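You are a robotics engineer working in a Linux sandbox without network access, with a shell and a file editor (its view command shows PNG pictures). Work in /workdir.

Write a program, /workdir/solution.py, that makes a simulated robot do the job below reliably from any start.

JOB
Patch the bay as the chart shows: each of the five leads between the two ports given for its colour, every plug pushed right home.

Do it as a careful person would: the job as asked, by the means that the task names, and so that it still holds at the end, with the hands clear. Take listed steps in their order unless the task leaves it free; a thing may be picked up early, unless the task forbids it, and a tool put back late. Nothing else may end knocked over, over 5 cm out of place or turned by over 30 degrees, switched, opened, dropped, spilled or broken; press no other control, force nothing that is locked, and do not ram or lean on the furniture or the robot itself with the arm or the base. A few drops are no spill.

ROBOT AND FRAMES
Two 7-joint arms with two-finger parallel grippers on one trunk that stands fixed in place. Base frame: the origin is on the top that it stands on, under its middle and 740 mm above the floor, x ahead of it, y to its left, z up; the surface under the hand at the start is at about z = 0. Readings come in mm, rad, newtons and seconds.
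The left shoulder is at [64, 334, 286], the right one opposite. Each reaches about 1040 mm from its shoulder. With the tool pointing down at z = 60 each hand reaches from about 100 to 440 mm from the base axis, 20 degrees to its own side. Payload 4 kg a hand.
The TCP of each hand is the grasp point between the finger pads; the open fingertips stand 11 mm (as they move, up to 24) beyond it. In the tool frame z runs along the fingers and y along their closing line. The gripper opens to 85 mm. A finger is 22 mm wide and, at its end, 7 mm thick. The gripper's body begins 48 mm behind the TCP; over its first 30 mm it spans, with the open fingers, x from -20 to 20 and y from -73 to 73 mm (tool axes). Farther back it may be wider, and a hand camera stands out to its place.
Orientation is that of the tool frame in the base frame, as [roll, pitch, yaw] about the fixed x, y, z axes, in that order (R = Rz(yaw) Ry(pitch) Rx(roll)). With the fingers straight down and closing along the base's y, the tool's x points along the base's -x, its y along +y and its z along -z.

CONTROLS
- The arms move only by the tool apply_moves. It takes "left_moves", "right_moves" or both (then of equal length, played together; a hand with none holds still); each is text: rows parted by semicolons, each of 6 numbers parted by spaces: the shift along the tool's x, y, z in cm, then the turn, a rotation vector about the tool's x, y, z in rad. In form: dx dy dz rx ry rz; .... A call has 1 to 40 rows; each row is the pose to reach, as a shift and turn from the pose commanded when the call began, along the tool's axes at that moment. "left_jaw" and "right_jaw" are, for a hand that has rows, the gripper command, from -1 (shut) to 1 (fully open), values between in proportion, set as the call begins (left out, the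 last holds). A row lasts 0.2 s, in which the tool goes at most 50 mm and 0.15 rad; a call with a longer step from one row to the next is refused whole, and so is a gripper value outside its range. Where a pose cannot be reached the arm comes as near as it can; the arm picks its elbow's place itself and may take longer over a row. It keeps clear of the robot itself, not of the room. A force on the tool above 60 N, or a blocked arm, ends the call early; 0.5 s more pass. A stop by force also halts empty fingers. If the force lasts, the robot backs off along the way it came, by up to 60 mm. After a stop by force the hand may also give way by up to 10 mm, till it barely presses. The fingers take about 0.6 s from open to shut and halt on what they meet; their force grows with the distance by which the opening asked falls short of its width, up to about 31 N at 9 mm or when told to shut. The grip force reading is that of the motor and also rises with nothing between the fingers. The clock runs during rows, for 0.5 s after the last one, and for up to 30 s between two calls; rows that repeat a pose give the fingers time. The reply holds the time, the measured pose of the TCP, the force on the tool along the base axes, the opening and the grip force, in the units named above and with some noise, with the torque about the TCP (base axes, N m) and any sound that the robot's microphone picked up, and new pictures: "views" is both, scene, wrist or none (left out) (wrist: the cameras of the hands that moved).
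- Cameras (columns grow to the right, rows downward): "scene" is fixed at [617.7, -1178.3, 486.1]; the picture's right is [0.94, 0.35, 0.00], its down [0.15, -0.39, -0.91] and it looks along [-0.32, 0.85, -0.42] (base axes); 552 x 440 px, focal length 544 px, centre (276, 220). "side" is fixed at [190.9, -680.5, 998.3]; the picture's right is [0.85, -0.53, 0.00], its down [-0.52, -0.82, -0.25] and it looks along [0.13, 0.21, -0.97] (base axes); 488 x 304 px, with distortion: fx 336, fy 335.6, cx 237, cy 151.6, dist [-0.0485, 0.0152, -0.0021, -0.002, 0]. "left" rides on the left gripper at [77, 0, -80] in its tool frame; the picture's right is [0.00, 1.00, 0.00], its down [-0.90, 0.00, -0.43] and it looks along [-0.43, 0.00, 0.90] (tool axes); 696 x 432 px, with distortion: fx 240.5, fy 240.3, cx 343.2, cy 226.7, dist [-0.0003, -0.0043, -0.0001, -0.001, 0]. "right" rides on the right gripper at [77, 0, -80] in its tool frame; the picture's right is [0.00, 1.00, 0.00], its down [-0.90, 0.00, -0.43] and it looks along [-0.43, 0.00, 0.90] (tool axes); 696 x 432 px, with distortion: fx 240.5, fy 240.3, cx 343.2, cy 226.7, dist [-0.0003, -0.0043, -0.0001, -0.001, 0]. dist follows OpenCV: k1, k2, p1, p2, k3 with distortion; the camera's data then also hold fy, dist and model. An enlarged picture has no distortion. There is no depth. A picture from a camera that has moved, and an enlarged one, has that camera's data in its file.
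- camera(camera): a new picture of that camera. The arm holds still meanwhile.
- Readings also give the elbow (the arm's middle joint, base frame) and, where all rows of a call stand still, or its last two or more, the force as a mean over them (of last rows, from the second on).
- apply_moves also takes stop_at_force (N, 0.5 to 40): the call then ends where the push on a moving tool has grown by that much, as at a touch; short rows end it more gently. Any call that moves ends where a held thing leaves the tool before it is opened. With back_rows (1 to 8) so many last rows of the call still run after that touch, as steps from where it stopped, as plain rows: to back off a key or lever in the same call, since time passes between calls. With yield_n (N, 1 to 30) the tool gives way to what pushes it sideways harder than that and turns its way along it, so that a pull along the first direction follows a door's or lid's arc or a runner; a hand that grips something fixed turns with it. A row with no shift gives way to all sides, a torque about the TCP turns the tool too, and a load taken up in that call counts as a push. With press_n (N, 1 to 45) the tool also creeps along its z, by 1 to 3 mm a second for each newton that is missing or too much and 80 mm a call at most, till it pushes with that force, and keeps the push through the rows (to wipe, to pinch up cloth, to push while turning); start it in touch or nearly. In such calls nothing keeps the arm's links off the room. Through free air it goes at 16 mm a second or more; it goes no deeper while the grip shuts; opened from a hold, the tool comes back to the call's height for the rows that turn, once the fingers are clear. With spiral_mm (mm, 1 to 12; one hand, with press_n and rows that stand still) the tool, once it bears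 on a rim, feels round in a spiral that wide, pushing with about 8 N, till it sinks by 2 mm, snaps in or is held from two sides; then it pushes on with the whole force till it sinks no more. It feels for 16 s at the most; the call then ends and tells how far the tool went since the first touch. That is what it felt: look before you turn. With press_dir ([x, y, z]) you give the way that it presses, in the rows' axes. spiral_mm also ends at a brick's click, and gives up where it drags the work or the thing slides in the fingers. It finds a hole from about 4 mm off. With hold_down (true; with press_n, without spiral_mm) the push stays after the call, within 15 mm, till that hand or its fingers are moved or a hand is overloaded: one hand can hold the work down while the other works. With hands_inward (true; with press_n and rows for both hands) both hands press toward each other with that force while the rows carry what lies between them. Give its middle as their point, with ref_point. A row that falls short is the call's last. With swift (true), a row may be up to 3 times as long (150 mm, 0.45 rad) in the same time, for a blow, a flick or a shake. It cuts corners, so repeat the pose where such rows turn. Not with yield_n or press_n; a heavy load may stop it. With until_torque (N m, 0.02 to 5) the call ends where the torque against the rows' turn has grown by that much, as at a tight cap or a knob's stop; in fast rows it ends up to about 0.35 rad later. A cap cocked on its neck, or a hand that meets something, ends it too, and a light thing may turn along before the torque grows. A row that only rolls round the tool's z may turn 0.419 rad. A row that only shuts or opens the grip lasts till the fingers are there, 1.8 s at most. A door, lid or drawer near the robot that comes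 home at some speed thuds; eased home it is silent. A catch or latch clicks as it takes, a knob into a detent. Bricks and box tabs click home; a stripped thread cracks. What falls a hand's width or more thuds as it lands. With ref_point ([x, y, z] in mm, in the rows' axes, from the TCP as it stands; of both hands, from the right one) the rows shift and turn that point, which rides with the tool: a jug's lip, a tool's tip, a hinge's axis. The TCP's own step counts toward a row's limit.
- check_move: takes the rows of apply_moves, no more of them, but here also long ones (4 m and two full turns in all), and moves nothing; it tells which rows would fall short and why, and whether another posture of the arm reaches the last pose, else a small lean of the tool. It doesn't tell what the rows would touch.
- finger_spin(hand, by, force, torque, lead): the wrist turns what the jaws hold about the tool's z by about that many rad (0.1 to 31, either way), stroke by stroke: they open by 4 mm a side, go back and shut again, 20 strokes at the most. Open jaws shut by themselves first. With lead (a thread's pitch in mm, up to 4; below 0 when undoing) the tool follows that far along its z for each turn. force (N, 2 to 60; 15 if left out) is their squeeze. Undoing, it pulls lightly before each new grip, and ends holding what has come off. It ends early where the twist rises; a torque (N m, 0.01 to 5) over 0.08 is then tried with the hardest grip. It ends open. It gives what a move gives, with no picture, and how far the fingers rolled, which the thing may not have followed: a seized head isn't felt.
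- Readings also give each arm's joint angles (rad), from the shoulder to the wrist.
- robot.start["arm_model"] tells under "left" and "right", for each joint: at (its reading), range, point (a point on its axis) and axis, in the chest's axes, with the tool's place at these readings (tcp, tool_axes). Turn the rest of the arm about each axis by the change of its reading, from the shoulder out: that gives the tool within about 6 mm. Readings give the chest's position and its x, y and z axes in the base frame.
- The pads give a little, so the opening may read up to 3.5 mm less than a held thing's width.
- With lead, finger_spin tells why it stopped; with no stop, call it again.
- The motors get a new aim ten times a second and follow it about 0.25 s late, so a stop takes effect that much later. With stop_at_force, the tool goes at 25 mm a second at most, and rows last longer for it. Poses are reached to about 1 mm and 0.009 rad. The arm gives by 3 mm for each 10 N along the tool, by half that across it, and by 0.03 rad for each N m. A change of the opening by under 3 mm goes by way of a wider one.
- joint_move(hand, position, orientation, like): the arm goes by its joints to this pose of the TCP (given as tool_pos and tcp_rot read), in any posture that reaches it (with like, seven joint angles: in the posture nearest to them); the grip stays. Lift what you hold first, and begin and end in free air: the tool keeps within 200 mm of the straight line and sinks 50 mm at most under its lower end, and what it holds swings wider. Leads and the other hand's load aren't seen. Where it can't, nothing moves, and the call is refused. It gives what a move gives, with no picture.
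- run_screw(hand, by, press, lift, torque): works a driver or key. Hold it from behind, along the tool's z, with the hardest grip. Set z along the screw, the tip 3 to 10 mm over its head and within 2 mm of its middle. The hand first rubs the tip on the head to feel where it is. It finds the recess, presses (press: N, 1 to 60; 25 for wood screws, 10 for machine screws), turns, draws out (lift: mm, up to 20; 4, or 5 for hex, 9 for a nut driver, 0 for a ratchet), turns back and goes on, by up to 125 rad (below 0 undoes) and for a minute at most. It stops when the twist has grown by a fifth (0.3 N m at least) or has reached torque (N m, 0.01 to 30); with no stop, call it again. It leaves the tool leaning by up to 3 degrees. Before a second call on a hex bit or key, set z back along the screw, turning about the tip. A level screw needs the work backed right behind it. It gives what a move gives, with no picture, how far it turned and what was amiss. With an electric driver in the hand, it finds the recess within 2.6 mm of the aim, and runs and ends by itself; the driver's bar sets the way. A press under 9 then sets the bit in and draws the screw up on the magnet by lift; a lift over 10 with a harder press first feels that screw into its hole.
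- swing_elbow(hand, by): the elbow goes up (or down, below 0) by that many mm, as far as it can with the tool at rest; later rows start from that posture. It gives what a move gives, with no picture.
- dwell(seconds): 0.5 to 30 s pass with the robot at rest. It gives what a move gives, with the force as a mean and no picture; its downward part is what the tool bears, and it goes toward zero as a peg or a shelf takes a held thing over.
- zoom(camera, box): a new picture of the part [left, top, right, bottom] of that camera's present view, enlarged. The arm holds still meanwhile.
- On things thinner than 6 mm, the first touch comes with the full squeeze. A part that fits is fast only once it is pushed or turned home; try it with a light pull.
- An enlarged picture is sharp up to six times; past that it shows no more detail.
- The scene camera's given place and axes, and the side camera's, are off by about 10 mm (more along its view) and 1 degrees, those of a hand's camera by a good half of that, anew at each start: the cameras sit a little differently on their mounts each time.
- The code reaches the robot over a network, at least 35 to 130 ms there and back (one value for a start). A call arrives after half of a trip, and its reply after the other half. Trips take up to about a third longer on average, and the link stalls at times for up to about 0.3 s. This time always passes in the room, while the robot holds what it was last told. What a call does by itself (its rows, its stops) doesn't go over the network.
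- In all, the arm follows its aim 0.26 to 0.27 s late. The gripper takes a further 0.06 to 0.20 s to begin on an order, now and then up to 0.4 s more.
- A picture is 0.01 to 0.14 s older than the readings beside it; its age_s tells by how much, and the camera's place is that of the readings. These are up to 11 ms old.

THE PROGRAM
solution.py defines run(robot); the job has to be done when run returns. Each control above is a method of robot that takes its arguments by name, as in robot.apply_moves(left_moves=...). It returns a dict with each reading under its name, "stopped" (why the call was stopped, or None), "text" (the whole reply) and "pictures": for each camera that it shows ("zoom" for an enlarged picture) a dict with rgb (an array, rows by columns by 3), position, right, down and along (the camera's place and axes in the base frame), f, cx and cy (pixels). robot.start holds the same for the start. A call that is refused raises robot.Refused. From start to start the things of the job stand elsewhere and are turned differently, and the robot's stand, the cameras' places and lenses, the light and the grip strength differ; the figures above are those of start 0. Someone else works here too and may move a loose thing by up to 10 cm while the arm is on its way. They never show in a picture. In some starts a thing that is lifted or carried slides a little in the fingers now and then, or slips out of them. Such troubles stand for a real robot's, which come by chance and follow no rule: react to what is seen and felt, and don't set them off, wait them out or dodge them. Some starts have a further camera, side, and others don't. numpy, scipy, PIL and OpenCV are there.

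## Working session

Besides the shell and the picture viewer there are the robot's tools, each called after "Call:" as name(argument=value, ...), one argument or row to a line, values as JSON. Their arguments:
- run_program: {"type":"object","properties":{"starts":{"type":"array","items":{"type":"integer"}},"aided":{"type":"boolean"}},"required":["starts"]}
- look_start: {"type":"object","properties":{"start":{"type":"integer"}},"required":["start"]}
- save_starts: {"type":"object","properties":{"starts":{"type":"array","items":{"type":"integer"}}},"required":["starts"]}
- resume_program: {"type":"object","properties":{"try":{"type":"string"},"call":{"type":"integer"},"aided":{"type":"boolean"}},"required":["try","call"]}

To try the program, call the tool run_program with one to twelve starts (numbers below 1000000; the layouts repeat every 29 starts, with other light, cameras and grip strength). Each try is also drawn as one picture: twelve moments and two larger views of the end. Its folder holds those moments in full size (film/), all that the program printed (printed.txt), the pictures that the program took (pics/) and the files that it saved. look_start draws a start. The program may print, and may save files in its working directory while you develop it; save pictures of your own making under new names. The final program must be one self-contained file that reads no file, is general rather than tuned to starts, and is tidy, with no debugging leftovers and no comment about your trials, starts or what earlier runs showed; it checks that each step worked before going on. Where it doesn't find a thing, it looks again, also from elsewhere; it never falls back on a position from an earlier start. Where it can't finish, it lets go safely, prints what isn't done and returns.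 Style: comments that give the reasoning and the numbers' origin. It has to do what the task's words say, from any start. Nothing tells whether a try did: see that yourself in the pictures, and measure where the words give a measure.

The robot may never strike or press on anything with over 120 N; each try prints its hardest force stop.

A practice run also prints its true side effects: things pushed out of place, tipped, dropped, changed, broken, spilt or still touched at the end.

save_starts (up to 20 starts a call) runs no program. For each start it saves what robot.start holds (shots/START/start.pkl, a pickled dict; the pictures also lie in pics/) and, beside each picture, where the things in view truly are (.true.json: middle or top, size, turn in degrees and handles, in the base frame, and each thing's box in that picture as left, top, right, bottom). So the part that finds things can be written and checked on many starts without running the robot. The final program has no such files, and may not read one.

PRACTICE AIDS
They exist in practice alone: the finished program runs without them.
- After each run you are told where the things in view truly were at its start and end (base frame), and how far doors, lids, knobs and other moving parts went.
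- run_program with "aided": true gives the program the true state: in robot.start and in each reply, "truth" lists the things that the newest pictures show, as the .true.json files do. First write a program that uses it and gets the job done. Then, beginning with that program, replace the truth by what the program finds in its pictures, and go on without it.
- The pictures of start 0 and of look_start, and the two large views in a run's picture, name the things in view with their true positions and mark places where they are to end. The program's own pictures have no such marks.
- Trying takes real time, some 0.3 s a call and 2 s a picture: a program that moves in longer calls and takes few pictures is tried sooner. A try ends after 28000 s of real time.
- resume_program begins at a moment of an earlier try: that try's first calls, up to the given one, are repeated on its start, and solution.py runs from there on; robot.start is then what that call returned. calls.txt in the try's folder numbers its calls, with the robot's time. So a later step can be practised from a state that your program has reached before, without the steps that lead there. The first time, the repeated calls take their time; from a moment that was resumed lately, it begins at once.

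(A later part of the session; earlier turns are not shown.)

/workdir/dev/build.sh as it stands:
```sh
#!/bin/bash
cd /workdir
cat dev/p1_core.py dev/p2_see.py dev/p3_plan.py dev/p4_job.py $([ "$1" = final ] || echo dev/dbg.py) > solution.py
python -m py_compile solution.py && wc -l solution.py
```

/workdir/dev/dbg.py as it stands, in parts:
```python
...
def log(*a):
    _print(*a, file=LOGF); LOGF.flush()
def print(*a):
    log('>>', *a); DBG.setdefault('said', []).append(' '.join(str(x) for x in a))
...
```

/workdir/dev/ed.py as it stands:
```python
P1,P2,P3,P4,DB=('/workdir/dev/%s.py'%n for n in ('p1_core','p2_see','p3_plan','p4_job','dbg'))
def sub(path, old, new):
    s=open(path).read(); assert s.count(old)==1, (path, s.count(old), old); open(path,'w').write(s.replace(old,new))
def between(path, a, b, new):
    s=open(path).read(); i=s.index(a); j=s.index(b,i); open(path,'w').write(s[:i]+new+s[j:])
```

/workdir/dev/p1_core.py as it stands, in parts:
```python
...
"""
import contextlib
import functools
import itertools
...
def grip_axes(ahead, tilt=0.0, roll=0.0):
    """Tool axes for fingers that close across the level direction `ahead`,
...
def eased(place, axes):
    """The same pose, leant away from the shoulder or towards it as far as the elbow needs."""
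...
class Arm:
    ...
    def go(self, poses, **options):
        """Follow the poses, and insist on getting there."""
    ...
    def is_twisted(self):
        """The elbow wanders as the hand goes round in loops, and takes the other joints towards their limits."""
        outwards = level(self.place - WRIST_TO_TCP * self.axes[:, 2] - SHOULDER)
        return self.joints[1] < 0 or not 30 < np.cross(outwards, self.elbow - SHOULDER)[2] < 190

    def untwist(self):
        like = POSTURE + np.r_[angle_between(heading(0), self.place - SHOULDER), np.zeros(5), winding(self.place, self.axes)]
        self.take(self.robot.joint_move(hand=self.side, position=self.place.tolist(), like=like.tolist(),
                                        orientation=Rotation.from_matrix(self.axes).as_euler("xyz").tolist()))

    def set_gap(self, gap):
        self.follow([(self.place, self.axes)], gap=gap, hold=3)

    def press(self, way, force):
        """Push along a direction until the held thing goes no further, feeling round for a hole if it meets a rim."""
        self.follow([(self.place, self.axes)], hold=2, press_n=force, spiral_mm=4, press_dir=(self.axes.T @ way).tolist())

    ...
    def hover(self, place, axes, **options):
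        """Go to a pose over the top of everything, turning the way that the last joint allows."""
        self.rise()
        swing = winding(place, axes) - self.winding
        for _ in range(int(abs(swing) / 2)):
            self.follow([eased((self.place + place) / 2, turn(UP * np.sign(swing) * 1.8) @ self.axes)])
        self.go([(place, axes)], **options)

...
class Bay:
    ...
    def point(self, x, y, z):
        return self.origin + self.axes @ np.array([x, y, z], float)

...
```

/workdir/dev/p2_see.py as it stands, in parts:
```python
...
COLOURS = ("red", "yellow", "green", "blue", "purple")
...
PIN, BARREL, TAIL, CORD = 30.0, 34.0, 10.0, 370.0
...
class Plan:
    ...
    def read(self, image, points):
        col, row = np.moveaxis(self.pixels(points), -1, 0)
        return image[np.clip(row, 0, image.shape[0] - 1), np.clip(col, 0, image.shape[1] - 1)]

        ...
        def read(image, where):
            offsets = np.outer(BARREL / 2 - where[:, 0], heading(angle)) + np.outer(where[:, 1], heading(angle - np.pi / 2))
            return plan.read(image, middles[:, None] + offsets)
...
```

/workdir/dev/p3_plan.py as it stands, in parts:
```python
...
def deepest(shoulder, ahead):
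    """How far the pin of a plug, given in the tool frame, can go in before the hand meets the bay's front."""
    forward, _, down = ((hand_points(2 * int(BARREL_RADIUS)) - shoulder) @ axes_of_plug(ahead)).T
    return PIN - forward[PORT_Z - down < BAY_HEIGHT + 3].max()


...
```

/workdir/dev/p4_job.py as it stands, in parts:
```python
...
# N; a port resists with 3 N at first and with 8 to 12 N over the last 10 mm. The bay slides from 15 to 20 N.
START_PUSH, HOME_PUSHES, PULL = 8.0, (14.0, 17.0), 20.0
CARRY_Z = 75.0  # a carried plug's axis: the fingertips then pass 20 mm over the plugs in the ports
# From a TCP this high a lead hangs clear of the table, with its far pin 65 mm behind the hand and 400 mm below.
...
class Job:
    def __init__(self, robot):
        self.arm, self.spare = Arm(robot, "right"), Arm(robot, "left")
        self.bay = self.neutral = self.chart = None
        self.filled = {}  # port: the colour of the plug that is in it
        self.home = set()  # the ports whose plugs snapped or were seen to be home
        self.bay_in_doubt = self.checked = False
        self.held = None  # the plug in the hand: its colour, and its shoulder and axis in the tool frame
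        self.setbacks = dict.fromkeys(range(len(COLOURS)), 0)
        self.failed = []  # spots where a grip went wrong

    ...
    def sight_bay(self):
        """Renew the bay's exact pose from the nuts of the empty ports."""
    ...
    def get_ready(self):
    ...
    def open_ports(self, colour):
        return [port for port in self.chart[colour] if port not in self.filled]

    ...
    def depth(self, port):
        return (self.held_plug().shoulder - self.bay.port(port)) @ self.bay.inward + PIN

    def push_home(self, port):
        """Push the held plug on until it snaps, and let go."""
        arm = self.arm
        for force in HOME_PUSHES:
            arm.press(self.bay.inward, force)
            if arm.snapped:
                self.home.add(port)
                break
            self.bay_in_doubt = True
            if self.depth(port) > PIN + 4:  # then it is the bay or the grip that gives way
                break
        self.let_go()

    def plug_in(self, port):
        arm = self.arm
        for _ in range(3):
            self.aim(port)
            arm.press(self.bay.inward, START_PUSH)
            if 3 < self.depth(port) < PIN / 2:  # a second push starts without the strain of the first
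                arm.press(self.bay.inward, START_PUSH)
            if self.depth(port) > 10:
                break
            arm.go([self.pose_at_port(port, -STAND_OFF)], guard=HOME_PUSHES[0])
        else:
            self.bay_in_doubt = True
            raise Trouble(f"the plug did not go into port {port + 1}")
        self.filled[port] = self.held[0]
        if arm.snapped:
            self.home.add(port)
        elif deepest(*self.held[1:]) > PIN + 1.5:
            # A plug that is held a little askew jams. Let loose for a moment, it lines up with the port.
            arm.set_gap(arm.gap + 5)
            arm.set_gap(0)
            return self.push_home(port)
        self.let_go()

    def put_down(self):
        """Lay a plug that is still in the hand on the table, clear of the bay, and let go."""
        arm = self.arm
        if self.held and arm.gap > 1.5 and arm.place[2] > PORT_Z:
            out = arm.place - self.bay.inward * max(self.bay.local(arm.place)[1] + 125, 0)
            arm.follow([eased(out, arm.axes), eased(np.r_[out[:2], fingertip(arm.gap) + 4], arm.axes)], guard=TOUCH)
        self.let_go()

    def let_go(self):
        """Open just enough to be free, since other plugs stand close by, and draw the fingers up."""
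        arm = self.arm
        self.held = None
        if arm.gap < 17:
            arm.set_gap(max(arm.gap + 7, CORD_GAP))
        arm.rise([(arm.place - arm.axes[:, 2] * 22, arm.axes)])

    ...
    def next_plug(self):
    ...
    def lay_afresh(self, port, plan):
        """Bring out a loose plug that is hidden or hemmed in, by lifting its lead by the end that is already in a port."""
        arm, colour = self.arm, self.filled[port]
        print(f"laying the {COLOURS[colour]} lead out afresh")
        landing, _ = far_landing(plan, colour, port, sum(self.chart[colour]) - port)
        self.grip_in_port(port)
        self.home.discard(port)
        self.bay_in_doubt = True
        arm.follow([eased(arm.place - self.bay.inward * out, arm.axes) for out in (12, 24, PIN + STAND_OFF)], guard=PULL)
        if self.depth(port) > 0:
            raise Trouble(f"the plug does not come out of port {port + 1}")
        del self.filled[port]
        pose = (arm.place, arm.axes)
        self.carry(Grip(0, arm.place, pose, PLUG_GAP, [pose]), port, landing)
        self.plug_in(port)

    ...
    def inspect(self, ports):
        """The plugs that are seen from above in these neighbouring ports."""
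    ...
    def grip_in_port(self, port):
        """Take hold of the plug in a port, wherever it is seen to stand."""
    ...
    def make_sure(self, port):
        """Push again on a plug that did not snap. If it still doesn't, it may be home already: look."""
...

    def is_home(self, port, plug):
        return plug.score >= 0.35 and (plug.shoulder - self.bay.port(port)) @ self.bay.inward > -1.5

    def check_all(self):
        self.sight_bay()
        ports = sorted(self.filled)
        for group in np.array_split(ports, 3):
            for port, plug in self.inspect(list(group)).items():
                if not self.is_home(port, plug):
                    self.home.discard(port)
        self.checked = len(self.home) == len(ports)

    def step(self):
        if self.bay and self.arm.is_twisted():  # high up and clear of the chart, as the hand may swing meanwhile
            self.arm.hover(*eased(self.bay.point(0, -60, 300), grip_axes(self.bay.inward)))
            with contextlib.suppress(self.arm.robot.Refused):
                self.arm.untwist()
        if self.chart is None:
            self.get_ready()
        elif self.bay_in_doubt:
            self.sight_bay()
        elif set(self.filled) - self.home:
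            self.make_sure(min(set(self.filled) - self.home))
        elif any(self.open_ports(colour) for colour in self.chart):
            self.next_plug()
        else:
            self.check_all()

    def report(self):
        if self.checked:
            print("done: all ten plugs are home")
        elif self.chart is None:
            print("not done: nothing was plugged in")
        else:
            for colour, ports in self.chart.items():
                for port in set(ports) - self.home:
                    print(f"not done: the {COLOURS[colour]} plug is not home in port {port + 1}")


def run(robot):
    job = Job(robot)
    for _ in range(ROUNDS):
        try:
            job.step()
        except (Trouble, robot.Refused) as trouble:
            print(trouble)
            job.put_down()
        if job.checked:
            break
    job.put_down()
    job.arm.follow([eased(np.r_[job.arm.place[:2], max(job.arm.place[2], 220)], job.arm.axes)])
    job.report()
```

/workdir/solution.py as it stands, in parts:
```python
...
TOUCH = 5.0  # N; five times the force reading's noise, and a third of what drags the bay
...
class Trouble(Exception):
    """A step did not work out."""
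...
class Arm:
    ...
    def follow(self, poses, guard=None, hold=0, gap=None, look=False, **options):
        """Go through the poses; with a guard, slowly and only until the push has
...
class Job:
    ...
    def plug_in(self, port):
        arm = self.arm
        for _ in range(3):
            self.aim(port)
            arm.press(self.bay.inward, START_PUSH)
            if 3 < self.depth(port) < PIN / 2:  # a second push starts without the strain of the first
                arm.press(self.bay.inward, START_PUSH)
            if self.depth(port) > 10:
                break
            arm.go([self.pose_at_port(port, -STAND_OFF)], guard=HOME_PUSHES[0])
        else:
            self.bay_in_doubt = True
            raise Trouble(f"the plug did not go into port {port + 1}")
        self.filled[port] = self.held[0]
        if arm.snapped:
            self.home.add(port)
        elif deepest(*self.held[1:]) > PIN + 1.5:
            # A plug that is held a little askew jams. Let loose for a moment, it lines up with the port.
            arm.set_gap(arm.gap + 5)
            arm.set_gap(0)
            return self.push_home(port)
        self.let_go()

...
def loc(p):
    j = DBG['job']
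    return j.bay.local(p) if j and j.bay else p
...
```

```bash
cd /workdir; ls runs | tail -12; ls runs/018_start120 | grep -v pkl | grep -v jpg; grep -v '^   ' runs/018_start120/log.txt | grep -v 'HELD\|AIM\|MAP.*look' | cut -c1-250
```

```text
016_start97
017_start97
018_start118
018_start120
018_start125
018_start126
018_start128
018_start133
018_start135
018_start138
018_start141
018_start144
calls.txt
film
film.png
log.txt
pics
printed.txt
solution.py
CAL [ 451.2 -331.   -43.4] [ -0.6   2.8 -11.2  -1.9  -4.    4.2]
>> chart: red between ports 1 and 8
>> chart: yellow between ports 2 and 7
>> chart: green between ports 3 and 10
>> chart: blue between ports 4 and 9
>> chart: purple between ports 6 and 11
MAP 1 survey red [-48.9 -90.3   7. ] hd -11 pitch 0.00 sc 1.50; red [-96.6 -82.1   7. ] hd -5 pitch 0.00 sc 1.50; yellow [233.8 -65.1   7. ] hd 7 pitch 0.00 sc 1.50; yellow [278.8 -60.1   7. ] hd 7 pitch 0.00 sc 1.47; green [-202.9 -134.5    7. ] hd 
CHOOSE purple ['purple [ -9.4 -99.    7. ] hd 1 pitch 0.00 sc 1.50', 'purple [ 36.6 -98.    7. ] hd 1 pitch 0.00 sc 1.50'] 0
EXAMINE purple [ 37.7 -97.3   6.9] hd 1 pitch 0.00 sc 0.92 path 232
GRIP [  38.  -121.2    6.8] hd 1 tilt 0.08 roll 0.00 gap 22.0 cost 1.1 draw [[38.0, -123.0, 32.0]]
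FAR [ -48. -259.    0.] cost 4.5
PRESSED 11 8.0 tip [ 0.2 22.3 -0.4] room 38 -
PRESSED 11 14.0 tip [ 0.3 29.1 -0.9] room 38 SNAP
>> purple plug put into port 11
MAP 5 survey red [-48.9 -89.3   7. ] hd -11 pitch 0.00 sc 1.50; red [-96.6 -82.1   7. ] hd -5 pitch 0.00 sc 1.50; yellow [233.8 -67.1   7. ] hd 7 pitch 0.00 sc 1.50; yellow [278.8 -59.1   7. ] hd 7 pitch 0.00 sc 1.47; green [-202.9 -134.5    7. ] hd 
CHOOSE purple ['purple [-16.7 -93.6   7. ] hd 43 pitch 0.00 sc 1.50'] 0
EXAMINE purple [-18.1 -93.6   6.6] hd 45 pitch 0.00 sc 0.92 path 232
GRIP [  -1.  -110.5    6.6] hd 45 tilt 0.08 roll 0.00 gap 22.0 cost 1.1 draw [[0.0, -112.0, 32.0]]
PRESSED 6 8.0 tip [ 0.7 17.9  0.9] room 37 -
PRESSED 6 14.0 tip [ 0.7 30.7  0.5] room 37 SNAP
>> purple plug put into port 6
>> the bay is not where it was
SIGHT [ 451.2 -330.8  -43.4]
MAP 9 survey red [-48.9 -89.3   7. ] hd -11 pitch 0.00 sc 1.50; red [-96.6 -83.1   7. ] hd -5 pitch 0.00 sc 1.50; yellow [233.8 -67.1   7. ] hd 7 pitch 0.00 sc 1.50; yellow [278.8 -60.1   7. ] hd 7 pitch 0.00 sc 1.48; green [-202.9 -133.5    7. ] hd 
CHOOSE red ['red [-96.6 -83.1   7. ] hd -5 pitch 0.00 sc 1.50', 'red [-48.9 -89.3   7. ] hd -11 pitch 0.00 sc 1.50'] 0
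EXAMINE red [-48.5 -89.3   6.9] hd -10 pitch 0.00 sc 0.92 path 232
GRIP [ -52.7 -112.9    6.8] hd -10 tilt 0.08 roll -0.00 gap 22.0 cost 1.1 draw [[-53.0, -114.0, 32.0]]
FAR [-107. -217.    0.] cost 13.5
PRESSED 8 8.0 tip [ 0.1 25.1 -0.3] room 36 -
PRESSED 8 14.0 tip [ 0.6 30.  -1. ] room 36 SNAP
>> red plug put into port 8
MAP 13 survey red [-119.3  -29.6    7. ] hd 25 pitch 0.00 sc 1.50; yellow [232.8 -66.1   7. ] hd 7 pitch 0.00 sc 1.50; yellow [278.8 -59.1   7. ] hd 7 pitch 0.00 sc 1.47; green [-202.  -149.3    7. ] hd 55 pitch 0.00 sc 1.50; green [-162.9 -123.9    
CHOOSE red ['red [-119.3  -29.6    7. ] hd 25 pitch 0.00 sc 1.50'] 0
EXAMINE red [-117.6  -29.1    6.7] hd 23 pitch 0.00 sc 0.92 path 232
GRIP [-108.3  -51.2    6.7] hd 23 tilt 0.08 roll -0.00 gap 22.0 cost 1.1 draw [[-108.0, -53.0, 32.0]]
PRESSED 1 8.0 tip [ 0.7 18.3  0.9] room 38 -
PRESSED 1 14.0 tip [ 0.7 30.5  0.2] room 38 SNAP
>> red plug put into port 1
MAP 17 survey yellow [233.8 -67.1   7. ] hd 7 pitch 0.00 sc 1.50; yellow [278.8 -60.1   7. ] hd 7 pitch 0.00 sc 1.48; green [-200.  -149.3    7. ] hd 55 pitch 0.00 sc 1.50; green [-189.7 -105.5    7. ] hd 67 pitch 0.00 sc 1.11; blue [  95.6 -116.    
CHOOSE blue ['blue [  95.6 -116.     7. ] hd 1 pitch 0.00 sc 1.50', 'blue [ 140.6 -109.     7. ] hd 1 pitch 0.00 sc 1.16'] 0
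EXAMINE blue [  94.7 -114.4    6.8] hd 2 pitch 0.00 sc 0.91 path 192
GRIP [  95.5 -135.4    6.8] hd 2 tilt 0.08 roll 0.00 gap 22.0 cost 1.6 draw [[96.0, -137.0, 32.0]]
FAR [ 156. -235.    0.] cost 2.9
LIFT
>> the lead could not be taken all the way
MAP 20 survey yellow [232.8 -66.1   7. ] hd 7 pitch 0.00 sc 1.49; yellow [278.8 -61.1   7. ] hd 7 pitch 0.00 sc 1.48; green [-202.7 -151.5    7. ] hd 67 pitch 0.00 sc 1.50; blue [  93.6 -114.     7. ] hd 1 pitch 0.00 sc 1.41; blue [ 139.6 -114.     7
CHOOSE yellow ['yellow [232.8 -66.1   7. ] hd 7 pitch 0.00 sc 1.49', 'yellow [278.8 -61.1   7. ] hd 7 pitch 0.00 sc 1.48'] 0
EXAMINE yellow [233.2 -66.5   6.7] hd 9 pitch -0.00 sc 0.92 path 232
GRIP [236.8 -90.3   6.8] hd 9 tilt 0.08 roll -0.00 gap 22.0 cost 1.1 draw [[237.0, -92.0, 32.0]]
FAR [  47. -277.    0.] cost 4.5
LIFT
PRESSED 2 8.0 tip [ 0.3 13.1  1.1] room 35 -
PRESSED 2 8.0 tip [ 0.6 18.1  0.6] room 35 -
PRESSED 2 14.0 tip [ 0.4 29.6 -0. ] room 35 -
PRESSED 2 17.0 tip [ 0.6 30.5 -0.8] room 35 SNAP
>> yellow plug put into port 2
UNTWIST [0.76, 0.18, 1.06, 1.77, -0.16, 1.29, -1.99]
SIGHT [ 451.4 -330.8  -43.4]
MAP 24 survey yellow [  19.7 -264.1    7. ] hd -101 pitch 0.00 sc 1.50; green [-202.7 -151.5    7. ] hd 67 pitch 0.00 sc 1.34; green [-189.9  -99.8    7. ] hd 61 pitch 0.00 sc 0.87; blue [  93.6 -114.     7. ] hd 1 pitch 0.00 sc 1.46; blue [ 140.6 -1
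CHOOSE yellow ['yellow [  19.7 -264.1    7. ] hd -101 pitch 0.00 sc 1.50'] 0
EXAMINE yellow [  20.6 -264.7    6.7] hd -99 pitch 0.00 sc 0.93 path 232
GRIP [  -3.1 -260.9    6.7] hd -84 tilt 0.08 roll 0.00 gap 29.549318910823263 cost 1.1 draw [[-5.0, -261.0, 32.0]]
PRESSED 7 8.0 tip [-0.  17.7  1.2] room 35 -
PRESSED 7 14.0 tip [ 0.1 27.9  0.1] room 35 -
PRESSED 7 17.0 tip [ 0.2 30.1 -1.2] room 35 SNAP
>> yellow plug put into port 7
SIGHT [ 451.5 -330.8  -43.4]
MAP 28 survey green [-202.7 -151.5    7. ] hd 67 pitch 0.00 sc 1.50; green [-188.7 -101.5    7. ] hd 67 pitch 0.00 sc 0.83; blue [  93.6 -114.     7. ] hd 1 pitch 0.00 sc 1.43; blue [ 139.6 -112.     7. ] hd 1 pitch 0.00 sc 1.22
CHOOSE blue ['blue [  93.6 -114.     7. ] hd 1 pitch 0.00 sc 1.43', 'blue [ 139.6 -112.     7. ] hd 1 pitch 0.00 sc 1.22'] 1
EXAMINE blue [  94.4 -114.     6.9] hd -1 pitch 0.00 sc 0.91 path 208
GRIP [  94.  -138.     6.9] hd -1 tilt 0.08 roll 0.00 gap 22.0 cost 1.1 draw [[94.0, -139.0, 32.0]]
FAR [ 156. -235.    0.] cost 3.0
LIFT
PRESSED 4 8.0 tip [-0.1 23.4 -0.6] room 36 -
PRESSED 4 14.0 tip [ 0.6 27.9 -1.2] room 36 -
PRESSED 4 17.0 tip [ 0.3 30.4 -4.8] room 36 SNAP
>> blue plug put into port 4
SIGHT [ 451.6 -330.9  -43.4]
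MAP 32 survey green [-196.9 -154.9    7. ] hd 61 pitch 0.00 sc 1.50; green [-185.7 -102.5    7. ] hd 67 pitch 0.00 sc 0.83; blue [ 148.  -214.6    7. ] hd -89 pitch 0.00 sc 1.50
CHOOSE blue ['blue [ 148.  -214.6    7. ] hd -89 pitch 0.00 sc 1.50'] 0
EXAMINE blue [ 147.8 -214.7    6.7] hd -88 pitch 0.00 sc 0.92 path 232
GRIP [ 123.8 -215.6    6.7] hd -77 tilt 0.08 roll -0.00 gap 27.2681432396961 cost 1.1 draw [[122.0, -216.0, 32.0]]
PRESSED 9 8.0 tip [ 0.3 12.9  1.6] room 33 -
PRESSED 9 8.0 tip [-0.1 19.1 -4.7] room 33 -
PRESSED 9 14.0 tip [ 0.2 33.3 -5.3] room 33 SNAP
>> blue plug put into port 9
>> the bay is not where it was
SIGHT [ 451.5 -330.7  -43.4]
MAP 36 survey green [-196.9 -154.9    7. ] hd 61 pitch 0.00 sc 1.50
MAP 37 survey green [-196.9 -153.9    7. ] hd 61 pitch 0.00 sc 1.50
MAP 38 survey green [-194.9 -154.9    7. ] hd 61 pitch 0.00 sc 1.50; green [-182.7 -101.5    7. ] hd 67 pitch 0.00 sc 0.82
CHOOSE green ['green [-194.9 -154.9    7. ] hd 61 pitch 0.00 sc 1.50', 'green [-182.7 -101.5    7. ] hd 67 pitch 0.00 sc 0.82'] 0
EXAMINE green [-182.6 -101.7    7. ] hd 67 pitch 0.00 sc 0.55 path 232
GRIP none
EXAMINE green [-196.3 -154.7    6.9] hd 62 pitch 0.00 sc 0.92 path 232
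GRIP [-175.1 -165.9    6.8] hd 58 tilt 0.33 roll 0.21 gap 22.0 cost 3.1 draw [[-165.0, -166.0, 37.0]]
FAR [ 120. -235.    0.] cost 2.8
LIFT
PRESSED 3 8.0 tip [-1.1 24.  -1.6] room 46 -
PRESSED 3 14.0 tip [-1.5 31.6 -3.5] room 46 SNAP
>> green plug put into port 3
UNTWIST [0.74, 0.16, 1.02, 1.77, -0.14, 1.29, -2.02]
MAP 43 survey green [  91.9 -219.8    7. ] hd -83 pitch 0.00 sc 1.50
CHOOSE green ['green [  91.9 -219.8    7. ] hd -83 pitch 0.00 sc 1.50'] 0
EXAMINE green [  91.8 -221.3    6.7] hd -85 pitch 0.00 sc 0.92 path 232
GRIP [  67.9 -223.3    6.7] hd -77 tilt 0.08 roll 0.00 gap 26.017135720061578 cost 1.1 draw [[66.0, -224.0, 32.0]]
PRESSED 10 8.0 tip [ 0.3 12.7  1.8] room 33 -
PRESSED 10 8.0 tip [ 0.3 18.3 -4.1] room 33 -
PRESSED 10 14.0 tip [ 0.  31.1 -4.7] room 33 -
PRESSED 10 17.0 tip [ 0.1 32.9 -5.9] room 33 SNAP
>> green plug put into port 10
SIGHT [ 451.1 -331.1  -43.4]
SIGHT [ 451.6 -330.8  -43.4]
INSPECT 1 red [-209.5   -0.9   39.9] hd 0 pitch 0.00 sc 0.95 dx -0.0
INSPECT 2 yellow [-172.6   -0.7   39.9] hd 0 pitch 0.00 sc 0.95 dx -0.1
INSPECT 3 green [-135.5    0.1   39.9] hd 0 pitch 0.00 sc 0.95 dx 0.0
INSPECT 4 blue [-98.4   0.1  39.8] hd -0 pitch 0.00 sc 0.96 dx 0.1
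INSPECT 6 purple [-24.5   0.   39.9] hd 0 pitch 0.00 sc 0.96 dx -0.0
INSPECT 7 yellow [24.5 -1.  39.9] hd -0 pitch 0.00 sc 0.96 dx -0.0
INSPECT 8 red [61.3 -0.5 40. ] hd -1 pitch -0.00 sc 0.95 dx -0.2
INSPECT 9 blue [98.4 -0.3 39.9] hd -1 pitch 0.00 sc 0.96 dx -0.1
INSPECT 10 green [135.5  -0.3  39.9] hd -1 pitch 0.00 sc 0.95 dx -0.0
INSPECT 11 purple [172.5  -1.9  39.8] hd -1 pitch 0.00 sc 0.96 dx 0.0
INSPECT 11 purple [172.1  -1.7  39.9] hd -1 pitch 0.00 sc 0.96 dx -0.4
PRESSED 11 14.0 tip [-0.2 30.4 -1.3] room 43 -
PRESSED 11 17.0 tip [-0.3 33.5 -3.3] room 43 -
SIGHT [ 452.5 -330.3  -43. ]
INSPECT 11 purple [172.9   0.2  39.9] hd 0 pitch 0.00 sc 0.96 dx 0.4
SIGHT [ 452.5 -330.2  -43. ]
INSPECT 1 red [-209.1   -0.5   39.9] hd 0 pitch 0.00 sc 0.95 dx 0.4
INSPECT 2 yellow [-172.1   -0.3   39.9] hd 0 pitch 0.00 sc 0.96 dx 0.4
INSPECT 3 green [-135.     0.5   39.9] hd 0 pitch 0.00 sc 0.95 dx 0.5
INSPECT 4 blue [-97.9   0.5  39.8] hd -0 pitch 0.00 sc 0.96 dx 0.6
INSPECT 6 purple [-24.2   0.2  39.9] hd 0 pitch 0.00 sc 0.96 dx 0.3
INSPECT 7 yellow [24.8 -0.8 39.9] hd -0 pitch 0.00 sc 0.96 dx 0.3
INSPECT 8 red [61.8 -0.2 40. ] hd -1 pitch -0.00 sc 0.96 dx 0.3
INSPECT 9 blue [98.4  0.2 39.9] hd -0 pitch 0.00 sc 0.96 dx -0.1
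INSPECT 10 green [135.5   0.2  39.9] hd -1 pitch 0.00 sc 0.95 dx -0.0
INSPECT 11 purple [172.9   0.3  40. ] hd -0 pitch 0.00 sc 0.95 dx 0.4
>> done: all ten plugs are home
```

```bash
cd /workdir; python - <<'EOF'
import re,glob,numpy as np
for f in sorted(glob.glob('runs/01[018]*/log.txt')):
    ins={}; last={}
    for l in open(f):
        m=re.match(r'INSPECT (\d+) \w+ \[(.*?)\]',l)
        if m: ins.setdefault(int(m.group(1)),[]).append(float(m.group(2).split()[1]))
        m=re.match(r'PRESSED (\d+) (\S+) tip \[(.*?)\] room \d+ SNAP',l)
        if m: last[int(m.group(1))]=(float(m.group(2)),float(m.group(3).split()[1]))
    print(f[5:17],' '.join('%d:%s(%s)'%(p,'/'.join('%.1f'%v for v in ins[p]),'%.0fN %.1f'%last[p] if p in last else '-') for p in sorted(ins)))
EOF
grep -B3 -A6 'could not be taken' runs/018_start120/log.txt | cut -c1-220; grep -A8 'PRESSED 11 8.0' runs/018_start120/log.txt | cut -c1-220
```

```text
010_start59/ 1:-0.2(-) 2:-0.2(-) 3:-9.9/-0.2(-) 4:-0.2(-) 6:-0.1(-) 7:-12.7/-0.0(-) 8:-18.2/-0.1(-) 9:0.2(-) 10:-12.2/0.1(-) 11:0.1(-)
010_start60/ 1:0.3(-) 2:-7.6/0.3(-) 3:-11.4/0.3(-) 4:-3.6/0.3(-) 6:-12.7/0.1(-) 7:-12.9/0.3(-) 8:-24.9/-23.6/0.0/0.0/-10.5/0.2(-) 9:-7.1/0.0(-) 10:-11.4/-1.1(-) 11:-0.1(-)
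010_start67/ 1:-0.1(-) 2:0.0(-) 3:0.1(-) 4:0.1(-) 6:-0.9(-) 7:-14.4/-0.0(-) 8:0.0(-) 9:0.4(-) 10:-0.3(-) 11:0.4(-)
010_start68/ 3:-15.3(-) 4:-4.7(-) 8:-11.2(-)
010_start70/ 1:0.1(-) 2:-5.2/0.1(-) 3:-0.2(-) 4:-5.3/0.1(-) 6:-3.2/-0.5(-) 7:-12.8/-0.8(-) 8:-0.9(-) 9:-15.2/-0.3(-) 10:-3.0/-0.4(-) 11:-12.3/-0.5(-)
010_start80/ 1:0.4(-) 2:0.4(-) 3:-0.1(-) 4:-4.6/0.5(-) 6:-7.9/0.1(-) 7:0.2(-) 8:0.2(-) 9:0.1(-) 10:0.1(-) 11:-8.1/0.0(-)
010_start83/ 3:-13.0(-) 10:-9.1(-)
010_start86/ 1:0.2(-) 2:0.1(-) 3:-13.5/0.2(-) 4:-9.9/0.3(-) 6:0.0(-) 7:0.1(-) 8:-7.5/0.1(-) 9:0.2(-) 10:0.3(-) 11:0.2(-)
011_start112 1:-7.0/-0.2(14N 30.7) 2:-12.4/-0.2(14N 30.5) 3:-0.1(14N 31.5) 4:-12.8/-0.2(17N 30.7) 6:-12.3/0.3(14N 30.4) 7:0.4(17N 31.4) 8:0.3(14N 31.3) 9:0.4(14N 31.4) 10:-7.7/0.4(17N 30.9) 11:0.3(14N 30.6)
011_start89/ 1:-0.5(14N 35.9) 2:-0.6(14N 30.2) 3:-6.1/-0.4(14N 30.6) 4:-0.5(14N 30.4) 6:-6.0/-0.4(14N 30.4) 7:-0.3(14N 32.3) 8:-14.6/-0.3(14N 30.3) 9:-0.3(14N 30.9) 10:-4.8/-0.3(14N 30.4) 11:-0.3(14N 30.8)
011_start97/ 1:-11.2(17N 34.9) 6:-13.1(14N 30.5) 8:-11.2(14N 30.2) 9:-4.3(14N 30.2)
011_start99/ 1:-10.2/-0.8(14N 29.6) 2:-1.3(14N 28.9) 3:-12.8/-0.1(17N 30.6) 4:-0.1(14N 31.2) 6:-13.2/0.0(14N 29.9) 7:-12.6/0.0(14N 30.4) 8:-7.5/0.0(14N 30.0) 9:0.2(14N 31.1) 10:0.1(14N 31.3) 11:-0.1(14N 31.3)
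018_start118 1:-0.3(14N 30.6) 2:-0.3(14N 29.7) 3:-0.2(14N 31.2) 4:-0.2(14N 30.6) 6:-9.6/-0.3(14N 30.6) 7:-0.2(14N 30.0) 8:-0.2(14N 37.7) 9:-0.0(14N 31.2) 10:-7.1/-0.0(14N 30.7) 11:0.1(14N 29.7)
018_start120 1:-0.9/-0.5(14N 30.5) 2:-0.7/-0.3(17N 30.5) 3:0.1/0.5(14N 31.6) 4:0.1/0.5(17N 30.4) 6:0.0/0.2(14N 30.7) 7:-1.0/-0.8(17N 30.1) 8:-0.5/-0.2(14N 30.0) 9:-0.3/0.2(14N 33.3) 10:-0.3/0.2(17N 32.9) 11:-1.9/-1.7/0.2/0.3(14N 29.1)
018_start125 1:-0.7(14N 31.0) 2:-0.5(14N 30.5) 3:-0.5(17N 30.9) 4:-0.5(17N 31.8) 6:-0.0(14N 30.6) 7:-0.0(14N 33.3) 8:-0.1(14N 30.7) 9:0.2(14N 34.0) 10:-6.6/0.3(14N 30.2) 11:0.3(14N 30.9)
018_start126 1:-0.8(14N 29.5) 2:0.3(14N 30.4) 3:0.3(14N 30.0) 4:-1.0(14N 30.0) 6:-0.0(14N 31.1) 7:-0.1(17N 30.3) 8:-11.1/-0.3(14N 30.3) 9:0.1(14N 30.7) 10:0.0(14N 30.6) 11:-0.1(14N 29.8)
018_start128 1:-1.8/-2.0/-1.3/-0.5(14N 28.9) 2:-0.8/-0.8(17N 30.5) 3:-0.5/-0.4(17N 31.1) 4:-0.5/-0.5(14N 33.8) 6:-0.2/0.1(14N 31.1) 7:-2.6/-0.8/-0.5(14N 29.0) 8:-0.1/0.2(14N 30.4) 9:-13.4/0.2/0.4(14N 30.1) 10:0.2/0.4(14N 30.8) 11:0.1/0.3(14N 30.3)
018_start133 1:0.5(14N 32.0) 2:0.5(14N 31.0) 3:0.5(14N 31.8) 4:0.5(14N 31.4) 6:0.1(14N 31.0) 7:0.2(17N 31.4) 8:-0.7(14N 30.2) 9:-0.1(17N 31.6) 10:-9.9/-0.1(14N 30.4) 11:-0.2(14N 31.3)
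018_start135 1:-0.4(14N 31.5) 2:-0.3(14N 30.2) 3:-0.6(14N 30.7) 4:-0.3(14N 31.2) 6:0.1(17N 31.0) 7:0.1(17N 31.3) 8:-0.5(14N 30.1) 9:0.0(14N 33.3) 10:0.1(17N 31.6) 11:-0.8(14N 29.3)
018_start138 1:0.0(17N 30.7) 2:-0.3(14N 30.0) 3:-13.0/0.2(14N 30.1) 4:0.2(14N 31.1) 6:1.2(14N 30.3) 7:1.4(17N 31.2) 8:1.4(14N 30.7) 9:1.0(14N 30.5) 10:1.1(14N 31.2) 11:1.2(17N 31.3)
018_start141 1:0.1(17N 32.6) 2:0.1(14N 30.0) 3:0.2(14N 31.1) 4:0.1(17N 32.9) 6:0.1(14N 30.5) 7:0.1(14N 30.9) 8:0.1(17N 31.2) 9:0.3(14N 34.1) 10:-7.1/0.3(14N 30.3) 11:0.3(14N 31.2)
018_start144 1:0.5/-0.2(14N 30.4) 2:0.5/-0.2(14N 29.9) 3:0.5/-0.1(14N 33.4) 4:0.5/-0.2(14N 30.8) 6:0.1/-0.2(14N 31.1) 7:-0.5/-0.8(14N 30.1) 8:-0.2/-0.4(14N 30.2) 9:-1.6/-1.5/-0.1/-0.1(14N 28.8) 10:-0.1/-0.1(14N 30.8) 11:-5.2/-0.1/-0.0(14N 30.4)
HELD 19 [-21.1  -0.6  19.2] pitch -0.059 yaw -0.002 sc 0.85 tip [ 94.2 -84.    8.3]
   258s carry/lead_through at [  99.  -137.   152.2] F [ 1.   3.3 -3.3] gap 14.2 j7 -1.42 el 63 q2 0.4 row 9 : asked 
   264s carry/lead_through at [  92.7 -137.4   31.2] F [ 0.3 -0.3  0.4] gap 14.2 j7 -1.25 el 61 q2 0.7  
>> the lead could not be taken all the way
   266s let_go/set_gap at [  92.7 -137.2   31.3] F [-0.5  1.  -0.5] gap 21.5 j7 -1.25 el 60 q2 0.7  
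   270s let_go/rise at [  93.5 -140.7  123.1] F [ 0.6  0.1 -0.3] gap 21.5 j7 -1.40 el 67 q2 0.5  
   272s look_from/hover at [-39.8 -26.  270.1] F [0.2 0.9 0.1] gap 21.5 j7 -2.34 el 57 q2 0.3  
MAP 20 survey yellow [232.8 -66.1   7. ] hd 7 pitch 0.00 sc 1.49; yellow [278.8 -61.1   7. ] hd 7 pitch 0.00 sc 1.48; green [-202.7 -151.5    7. ] hd 67 pitch 0.00 sc 1.50; blue [  93.6 -114.     7. ] hd 1 pitch 0.00 sc 
CHOOSE yellow ['yellow [232.8 -66.1   7. ] hd 7 pitch 0.00 sc 1.49', 'yellow [278.8 -61.1   7. ] hd 7 pitch 0.00 sc 1.48'] 0
   275s look_down_on/hover at [237.1 -48.5 126.5] F [-0.6  0.7  0.5] gap 85.1 j7 -1.90 el 83 q2 0.9  
PRESSED 11 8.0 tip [ 0.2 22.3 -0.4] room 38 -
   72s plug_in/set_gap at [171.  -33.8  58.1] F [ 0.8 -0.1 -0.6] gap 18.5 j7 -1.68 el 62 q2 0.8  
   74s plug_in/set_gap at [171.  -33.8  58.1] F [0.6 0.1 0.1] gap 14.2 j7 -1.68 el 62 q2 0.8  
   83s push_home/press at [171.  -26.7  58.5] F [0.3 0.1 0.3] gap 14.2 j7 -1.71 el 64 q2 0.8 row 3 : it sank and bears again, or is held from two sides heard: snap
PRESSED 11 14.0 tip [ 0.3 29.1 -0.9] room 38 SNAP
   84s let_go/set_gap at [171.  -26.7  58.4] F [ 0.7 -0.4  0.3] gap 21.7 j7 -1.71 el 64 q2 0.8  
   88s let_go/rise at [170.7 -29.  126.3] F [0.8 0.2 0.3] gap 21.7 j7 -1.76 el 67 q2 0.7  
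>> purple plug put into port 11
   90s look_from/hover at [-39.5 -29.4 269.5] F [ 1.1 -0.2  0.6] gap 21.7 j7 -2.35 el 50 q2 0.3  
```

```bash
cd /workdir; python - <<'EOF'
import re,glob,numpy as np
for f in sorted(glob.glob('runs/01[018]*/log.txt')):
    prev=None; out=[]
    for l in open(f):
        if l.startswith('GRIP'): prev=None
        m=re.match(r'HELD (\d+) \[(.*?)\] pitch (\S+)',l)
        if m:
            v=np.r_[[float(x) for x in m.group(2).split()],float(m.group(3))]
            if prev is not None and (np.linalg.norm((v-prev)[:3])>2 or abs(v[3]-prev[3])>0.06): out.append((m.group(1),(v-prev).round(2).tolist()))
            prev=v
        if 'slip' in l or 'left the' in l or 'thud' in l: out.append(l[:150])
    print(f[5:17],out)
EOF
for s in 128 141; do grep -v '^   ' runs/018_start$s/log.txt | grep  'CHOOSE\|GRIP\|>>\|LIFT\|EXAM' | grep -v 'chart:' | cut -c1-170 | grep -B12 -A7 'came down'; echo; done
```

```text
010_start59/ []
010_start60/ []
010_start67/ [('42', [-0.3, -0.4, 2.4, -0.05])]
010_start68/ []
010_start70/ [('4', [-1.3, 0.1, 1.6, -0.01]), ('12', [0.0, 0.0, -2.0, 0.06])]
010_start80/ []
010_start83/ []
010_start86/ []
011_start112 []
011_start89/ []
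011_start97/ []
011_start99/ []
018_start118 []
018_start120 [('35', [-1.0, -0.7, 1.7, -0.04]), ('46', [-1.4, -0.4, 1.7, -0.04])]
018_start125 []
018_start126 []
018_start128 []
018_start133 []
018_start135 [('16', [-1.2, 0.4, 2.6, -0.06])]
018_start138 []
018_start141 []
018_start144 [('24', [-3.1, 0.3, 2.5, -0.08]), ('37', [-0.1, -0.4, -1.5, 0.07])]
GRIP none
EXAMINE blue [  -0.4 -194.1    7.4] hd 49 pitch -0.01 sc 0.87 path 232
GRIP none
GRIP [  47.2 -239.2    7. ] hd 35 tilt 0.08 roll 0.00 gap 13.0 cost 1.1 draw [[59.0, -257.0, 104.0], [39.0, -242.0, 114.0], [53.0, -256.0, 35.0]]
>> moving a blue plug into the open
CHOOSE blue ['blue [  25.4 -130.1    7. ] hd -5 pitch 0.00 sc 1.12', 'blue [  -2.  -196.3    7. ] hd 55 pitch 0.00 sc 1.47'] 3
EXAMINE blue [  24.5 -130.2    6.9] hd -3 pitch 0.00 sc 0.72 path 108
GRIP none
EXAMINE blue [  -3.5 -196.9    7.2] hd 60 pitch -0.01 sc 0.84 path 52
GRIP none
GRIP [  10.9 -205.8    7. ] hd 55 tilt 0.08 roll 0.00 gap 22.0 cost 8.1 draw [[23.0, -214.0, 80.0], [17.0, -217.0, 84.0], [21.0, -219.0, 29.0]]
>> moving a blue plug into the open
>> the fingers came down on something
CHOOSE blue ['blue [  21.6 -130.     7. ] hd 1 pitch 0.00 sc 1.27', 'blue [  -8.  -187.3    7. ] hd 55 pitch 0.00 sc 1.45'] 4
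EXAMINE blue [  22.7 -130.4    7. ] hd 0 pitch 0.00 sc 0.72 path 172
GRIP none
EXAMINE blue [ -10.  -185.5    7.1] hd 55 pitch -0.01 sc 0.88 path 152
GRIP [  -2.6 -190.6    7.2] hd 55 tilt 0.08 roll 0.00 gap 22.0 cost 3.3 draw [[14.0, -202.0, 32.0]]
LIFT
>> blue plug put into port 9

>> yellow plug put into port 2
CHOOSE yellow ['yellow [  15.5 -235.     7. ] hd -77 pitch 0.00 sc 1.50'] 0
EXAMINE yellow [  16.5 -236.9    7.1] hd -79 pitch 0.00 sc 0.93 path 232
GRIP [  -7.1 -241.6    7. ] hd -79 tilt 0.08 roll 0.00 gap 22.0 cost 1.1 draw [[-8.0, -242.0, 32.0]]
>> yellow plug put into port 7
CHOOSE blue ['blue [  47.1 -115.     7. ] hd 49 pitch 0.00 sc 1.38', 'blue [ 74.1 -94.5   7. ] hd 31 pitch 0.00 sc 1.43'] 0
EXAMINE blue [  46.4 -115.6    6.9] hd 52 pitch 0.00 sc 0.93 path 140
GRIP none
EXAMINE blue [ 74.9 -93.6   6.8] hd 29 pitch 0.00 sc 0.92 path 120
GRIP none
GRIP [ 121.8 -177.5    7. ] hd 28 tilt 0.08 roll -0.00 gap 13.0 cost 11.8 draw [[136.0, -203.0, 136.0], [200.0, -205.0, 146.0], [205.0, -234.0, 35.0]]
>> moving a blue plug into the open
>> the fingers came down on something
CHOOSE blue ['blue [  47.  -117.4    7. ] hd 55 pitch 0.00 sc 1.49', 'blue [ 74.1 -95.5   7. ] hd 31 pitch 0.00 sc 1.43'] 1
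EXAMINE blue [  46.7 -117.     6.9] hd 55 pitch 0.00 sc 0.92 path 140
GRIP none
EXAMINE blue [ 74.6 -93.5   6.9] hd 29 pitch 0.00 sc 0.92 path 152
GRIP none
GRIP [ 136.1 -213.4    7. ] hd 25 tilt 0.08 roll -0.00 gap 13.0 cost 2.7 draw [[153.0, -249.0, 176.0], [96.0, -245.0, 186.0], [134.0, -260.0, 35.0]]
>> moving a blue plug into the open
```

View /workdir/runs/018_start128/film.png

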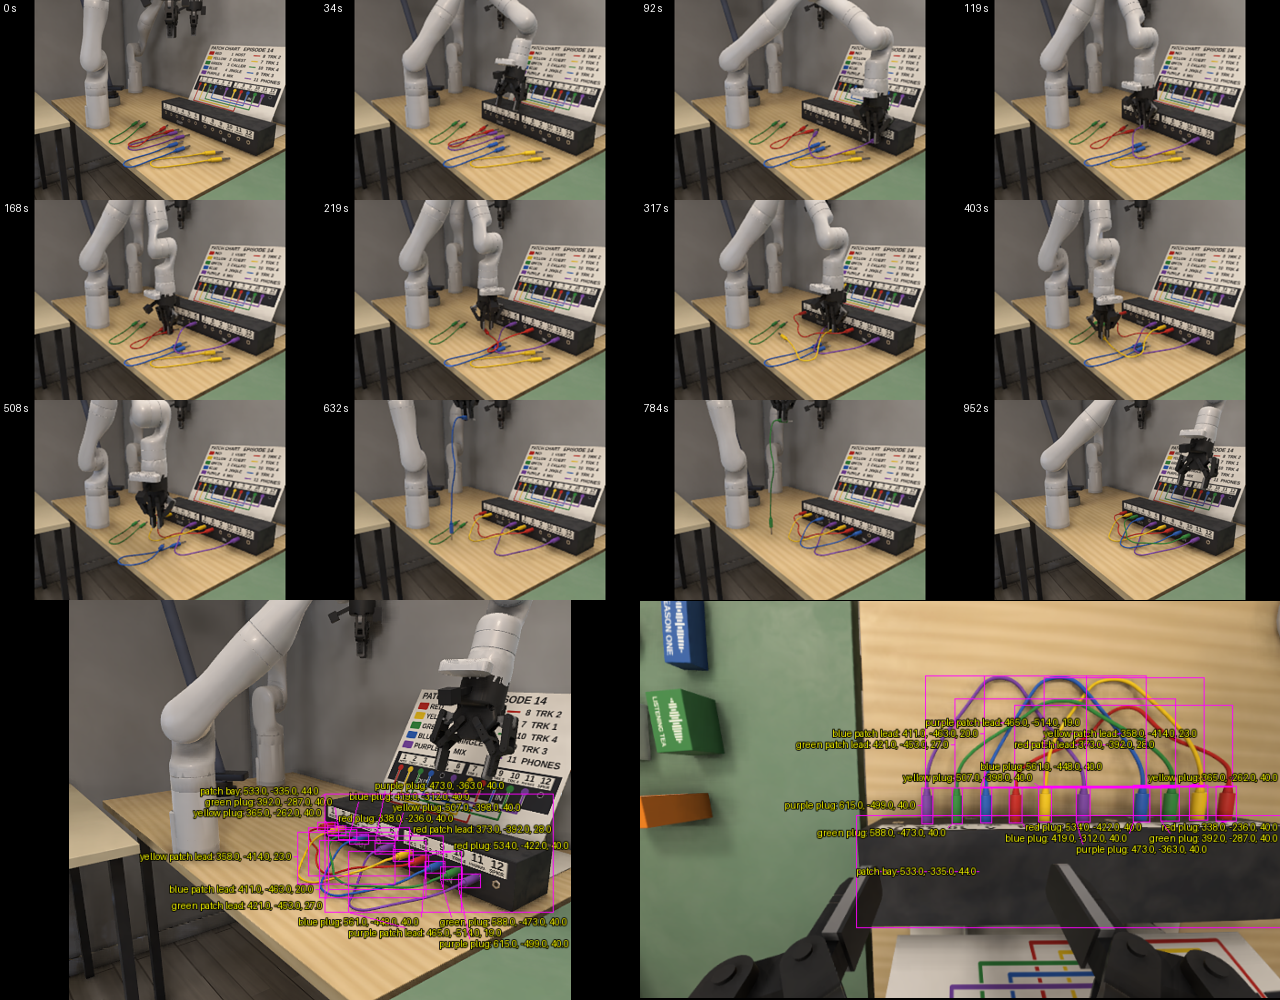

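```bash
cd /workdir; cp dev/p1_core.py dev/old/p1_v4.py; cp dev/p2_see.py dev/old/p2_v4.py; cp dev/p3_plan.py dev/old/p3_v4.py; cp dev/p4_job.py dev/old/p4_v4.py
grep -c 'PRESSED.* 17.0 .*SNAP' runs/018*/log.txt | tr '\n' ' '; echo; grep 'PRESSED.* 17.0 .* -$' runs/018*/log.txt | cut -c1-120
cat > /tmp/e1.py <<'EOF'
exec(open('/workdir/dev/ed.py').read())
sub(P4,'''START_PUSH, HOME_PUSHES, PULL = 8.0, (14.0, 17.0), 20.0
''','''START_PUSH, HOME_PUSHES, LAST_PUSH, PULL = 8.0, (14.0, 17.0), 12.0, 20.0
MOST_PUSHES = 6  # fresh grips on one plug; more would only shove the bay along
''')
sub(P4,'''        self.bay_in_doubt = self.checked = False
''','''        self.pushes = collections.Counter()  # port: how often its plug has been gripped afresh and pushed
        self.bay_in_doubt = self.checked = False
''')
sub(P4,"self.setbacks = dict.fromkeys(range(len(COLOURS)), 0)","self.setbacks = collections.Counter()  # colour: steps since one of its plugs last went in")
sub(P1,'import contextlib\n','import collections\nimport contextlib\n')
between(P4,'    def push_home(','    def plug_in(','''    def push_home(self, port):
        """Push the held plug on until it snaps, and let go."""
        arm = self.arm
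        for force in HOME_PUSHES:
            if not arm.snapped:
                arm.press(self.bay.inward, force)
                self.bay_in_doubt |= not arm.snapped
            if self.depth(port) > PIN + 4:  # then it is the bay or the grip that gives way
                break
        if arm.snapped:  # the press ends at the snap, which comes up to 3 mm before the shoulder meets the nut
            arm.press(self.bay.inward, LAST_PUSH)
            self.home.add(port)
        self.let_go()

''')
between(P4,'''        if arm.snapped:
            self.home.add(port)
        elif deepest''','    def put_down','''        if not arm.snapped:
            if deepest(*self.held[1:]) < PIN + 1.5:  # the hand would meet the bay; it grips afresh further back
                return self.let_go()
            # A plug that is held a little askew jams. Let loose for a moment, it lines up with the port.
            arm.set_gap(arm.gap + 5)
            arm.set_gap(0)
        self.push_home(port)

''')
sub(P4,'''        self.grip_in_port(port)
        self.push_home(port)
''','''        self.pushes[port] += 1
        self.grip_in_port(port)
        self.push_home(port)
''')
between(P4,'    def is_home(','def run(','''    def is_home(self, port, plug):
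        """The picture tells the gap between shoulder and nut to about 1 mm. A small one that outlasts pushes is its error."""
        gap = (self.bay.port(port) - plug.shoulder) @ self.bay.inward
        return plug.score >= 0.35 and gap < min(1.3 + 0.4 * self.pushes[port], 2.5)

    def to_push(self):
        return [port for port in sorted(self.filled) if port not in self.home and self.pushes[port] < MOST_PUSHES]

    def check_all(self):
        self.sight_bay()
        for group in np.array_split(sorted(self.filled), 3):
            for port, plug in self.inspect(list(group)).items():
                if not self.is_home(port, plug):
                    self.home.discard(port)
        self.checked = not self.to_push()

    def step(self):
        if self.bay and self.arm.is_twisted():  # high up and clear of the chart, as the hand may swing meanwhile
            self.arm.hover(*eased(self.bay.point(0, -60, 300), grip_axes(self.bay.inward)))
            with contextlib.suppress(self.arm.robot.Refused):
                self.arm.untwist()
        if self.chart is None:
            self.get_ready()
        elif self.bay_in_doubt:
            self.sight_bay()
        elif self.to_push():
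            self.make_sure(self.to_push()[0])
        elif any(self.open_ports(colour) for colour in self.chart):
            self.next_plug()
        else:
            self.check_all()

    def report(self):
        if self.chart is None:
            print("not done: nothing was plugged in")
            return
        left = [(colour, port) for colour, ports in self.chart.items() for port in ports if port not in self.home]
        for colour, port in left:
            print(f"not done: the {COLOURS[colour]} plug is not home in port {port + 1}")
        if not left:
            print("done: all ten plugs are home" if self.checked else "not done: the last look over the plugs")


''')
EOF
python /tmp/e1.py; grep -n 'self.pushes\|del self.filled' dev/p4_job.py
```

```text
runs/018_start118/log.txt:0 runs/018_start120/log.txt:4 runs/018_start125/log.txt:2 runs/018_start126/log.txt:1 runs/018_start128/log.txt:2 runs/018_start133/log.txt:2 runs/018_start135/log.txt:3 runs/018_start138/log.txt:3 runs/018_start141/log.txt:3 runs/018_start144/log.txt:0 
runs/018_start120/log.txt:PRESSED 11 17.0 tip [-0.3 33.5 -3.3] room 43 -
runs/018_start128/log.txt:PRESSED 7 17.0 tip [ 0.1 28.  -3.5] room 35 -
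runs/018_start128/log.txt:PRESSED 1 17.0 tip [ 0.3 32.2 -2.4] room 41 -
runs/018_start144/log.txt:PRESSED 9 17.0 tip [ 1.3 30.5 -2.6] room 42 -
22:        self.pushes = collections.Counter()  # port: how often its plug has been gripped afresh and pushed
402:        del self.filled[port]
429:            del self.filled[port]
448:        self.pushes[port] += 1
459:        return plug.score >= 0.35 and gap < min(1.3 + 0.4 * self.pushes[port], 2.5)
462:        return [port for port in sorted(self.filled) if port not in self.home and self.pushes[port] < MOST_PUSHES]
```

```bash
cd /workdir; cat > /tmp/e1.py <<'EOF'
exec(open('/workdir/dev/ed.py').read())
sub(P4,"        self.filled[port] = self.held[0]\n","        self.filled[port], self.pushes[port] = self.held[0], 0\n")
EOF
python /tmp/e1.py; cat > dev/exp8.py <<'EOF'

# stress test: the hand lets go of its load at a random point of some carries
_through = Job.lead_through
RNG = {}
def lead_through(self, grip, route):
    rng = RNG.setdefault('r', np.random.default_rng(int(abs(self.bay.numbers[0]) * 100)))
    if len(route) > 4 and rng.random() < 0.25 and RNG.get('n', 0) < 3:
        RNG['n'] = RNG.get('n', 0) + 1
        k = rng.integers(2, len(route))
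        self.arm.follow(route[:k], guard=TOUCH)
        self.arm.set_gap(24); self.arm.follow([(self.arm.place, self.arm.axes)], hold=3); self.arm.set_gap(0)
        log('SLIP at', loc(self.arm.place), 'gap', self.arm.gap)
        if self.arm.gap < 1.5:
            raise Trouble("TEST slip z%.0f" % self.arm.place[2])
        route = route[k:]
    return _through(self, grip, route)
Job.lead_through = lead_through
EOF
dev/build.sh; cat dev/exp8.py >> solution.py; python -m py_compile solution.py
```

```text
1648 solution.py
```

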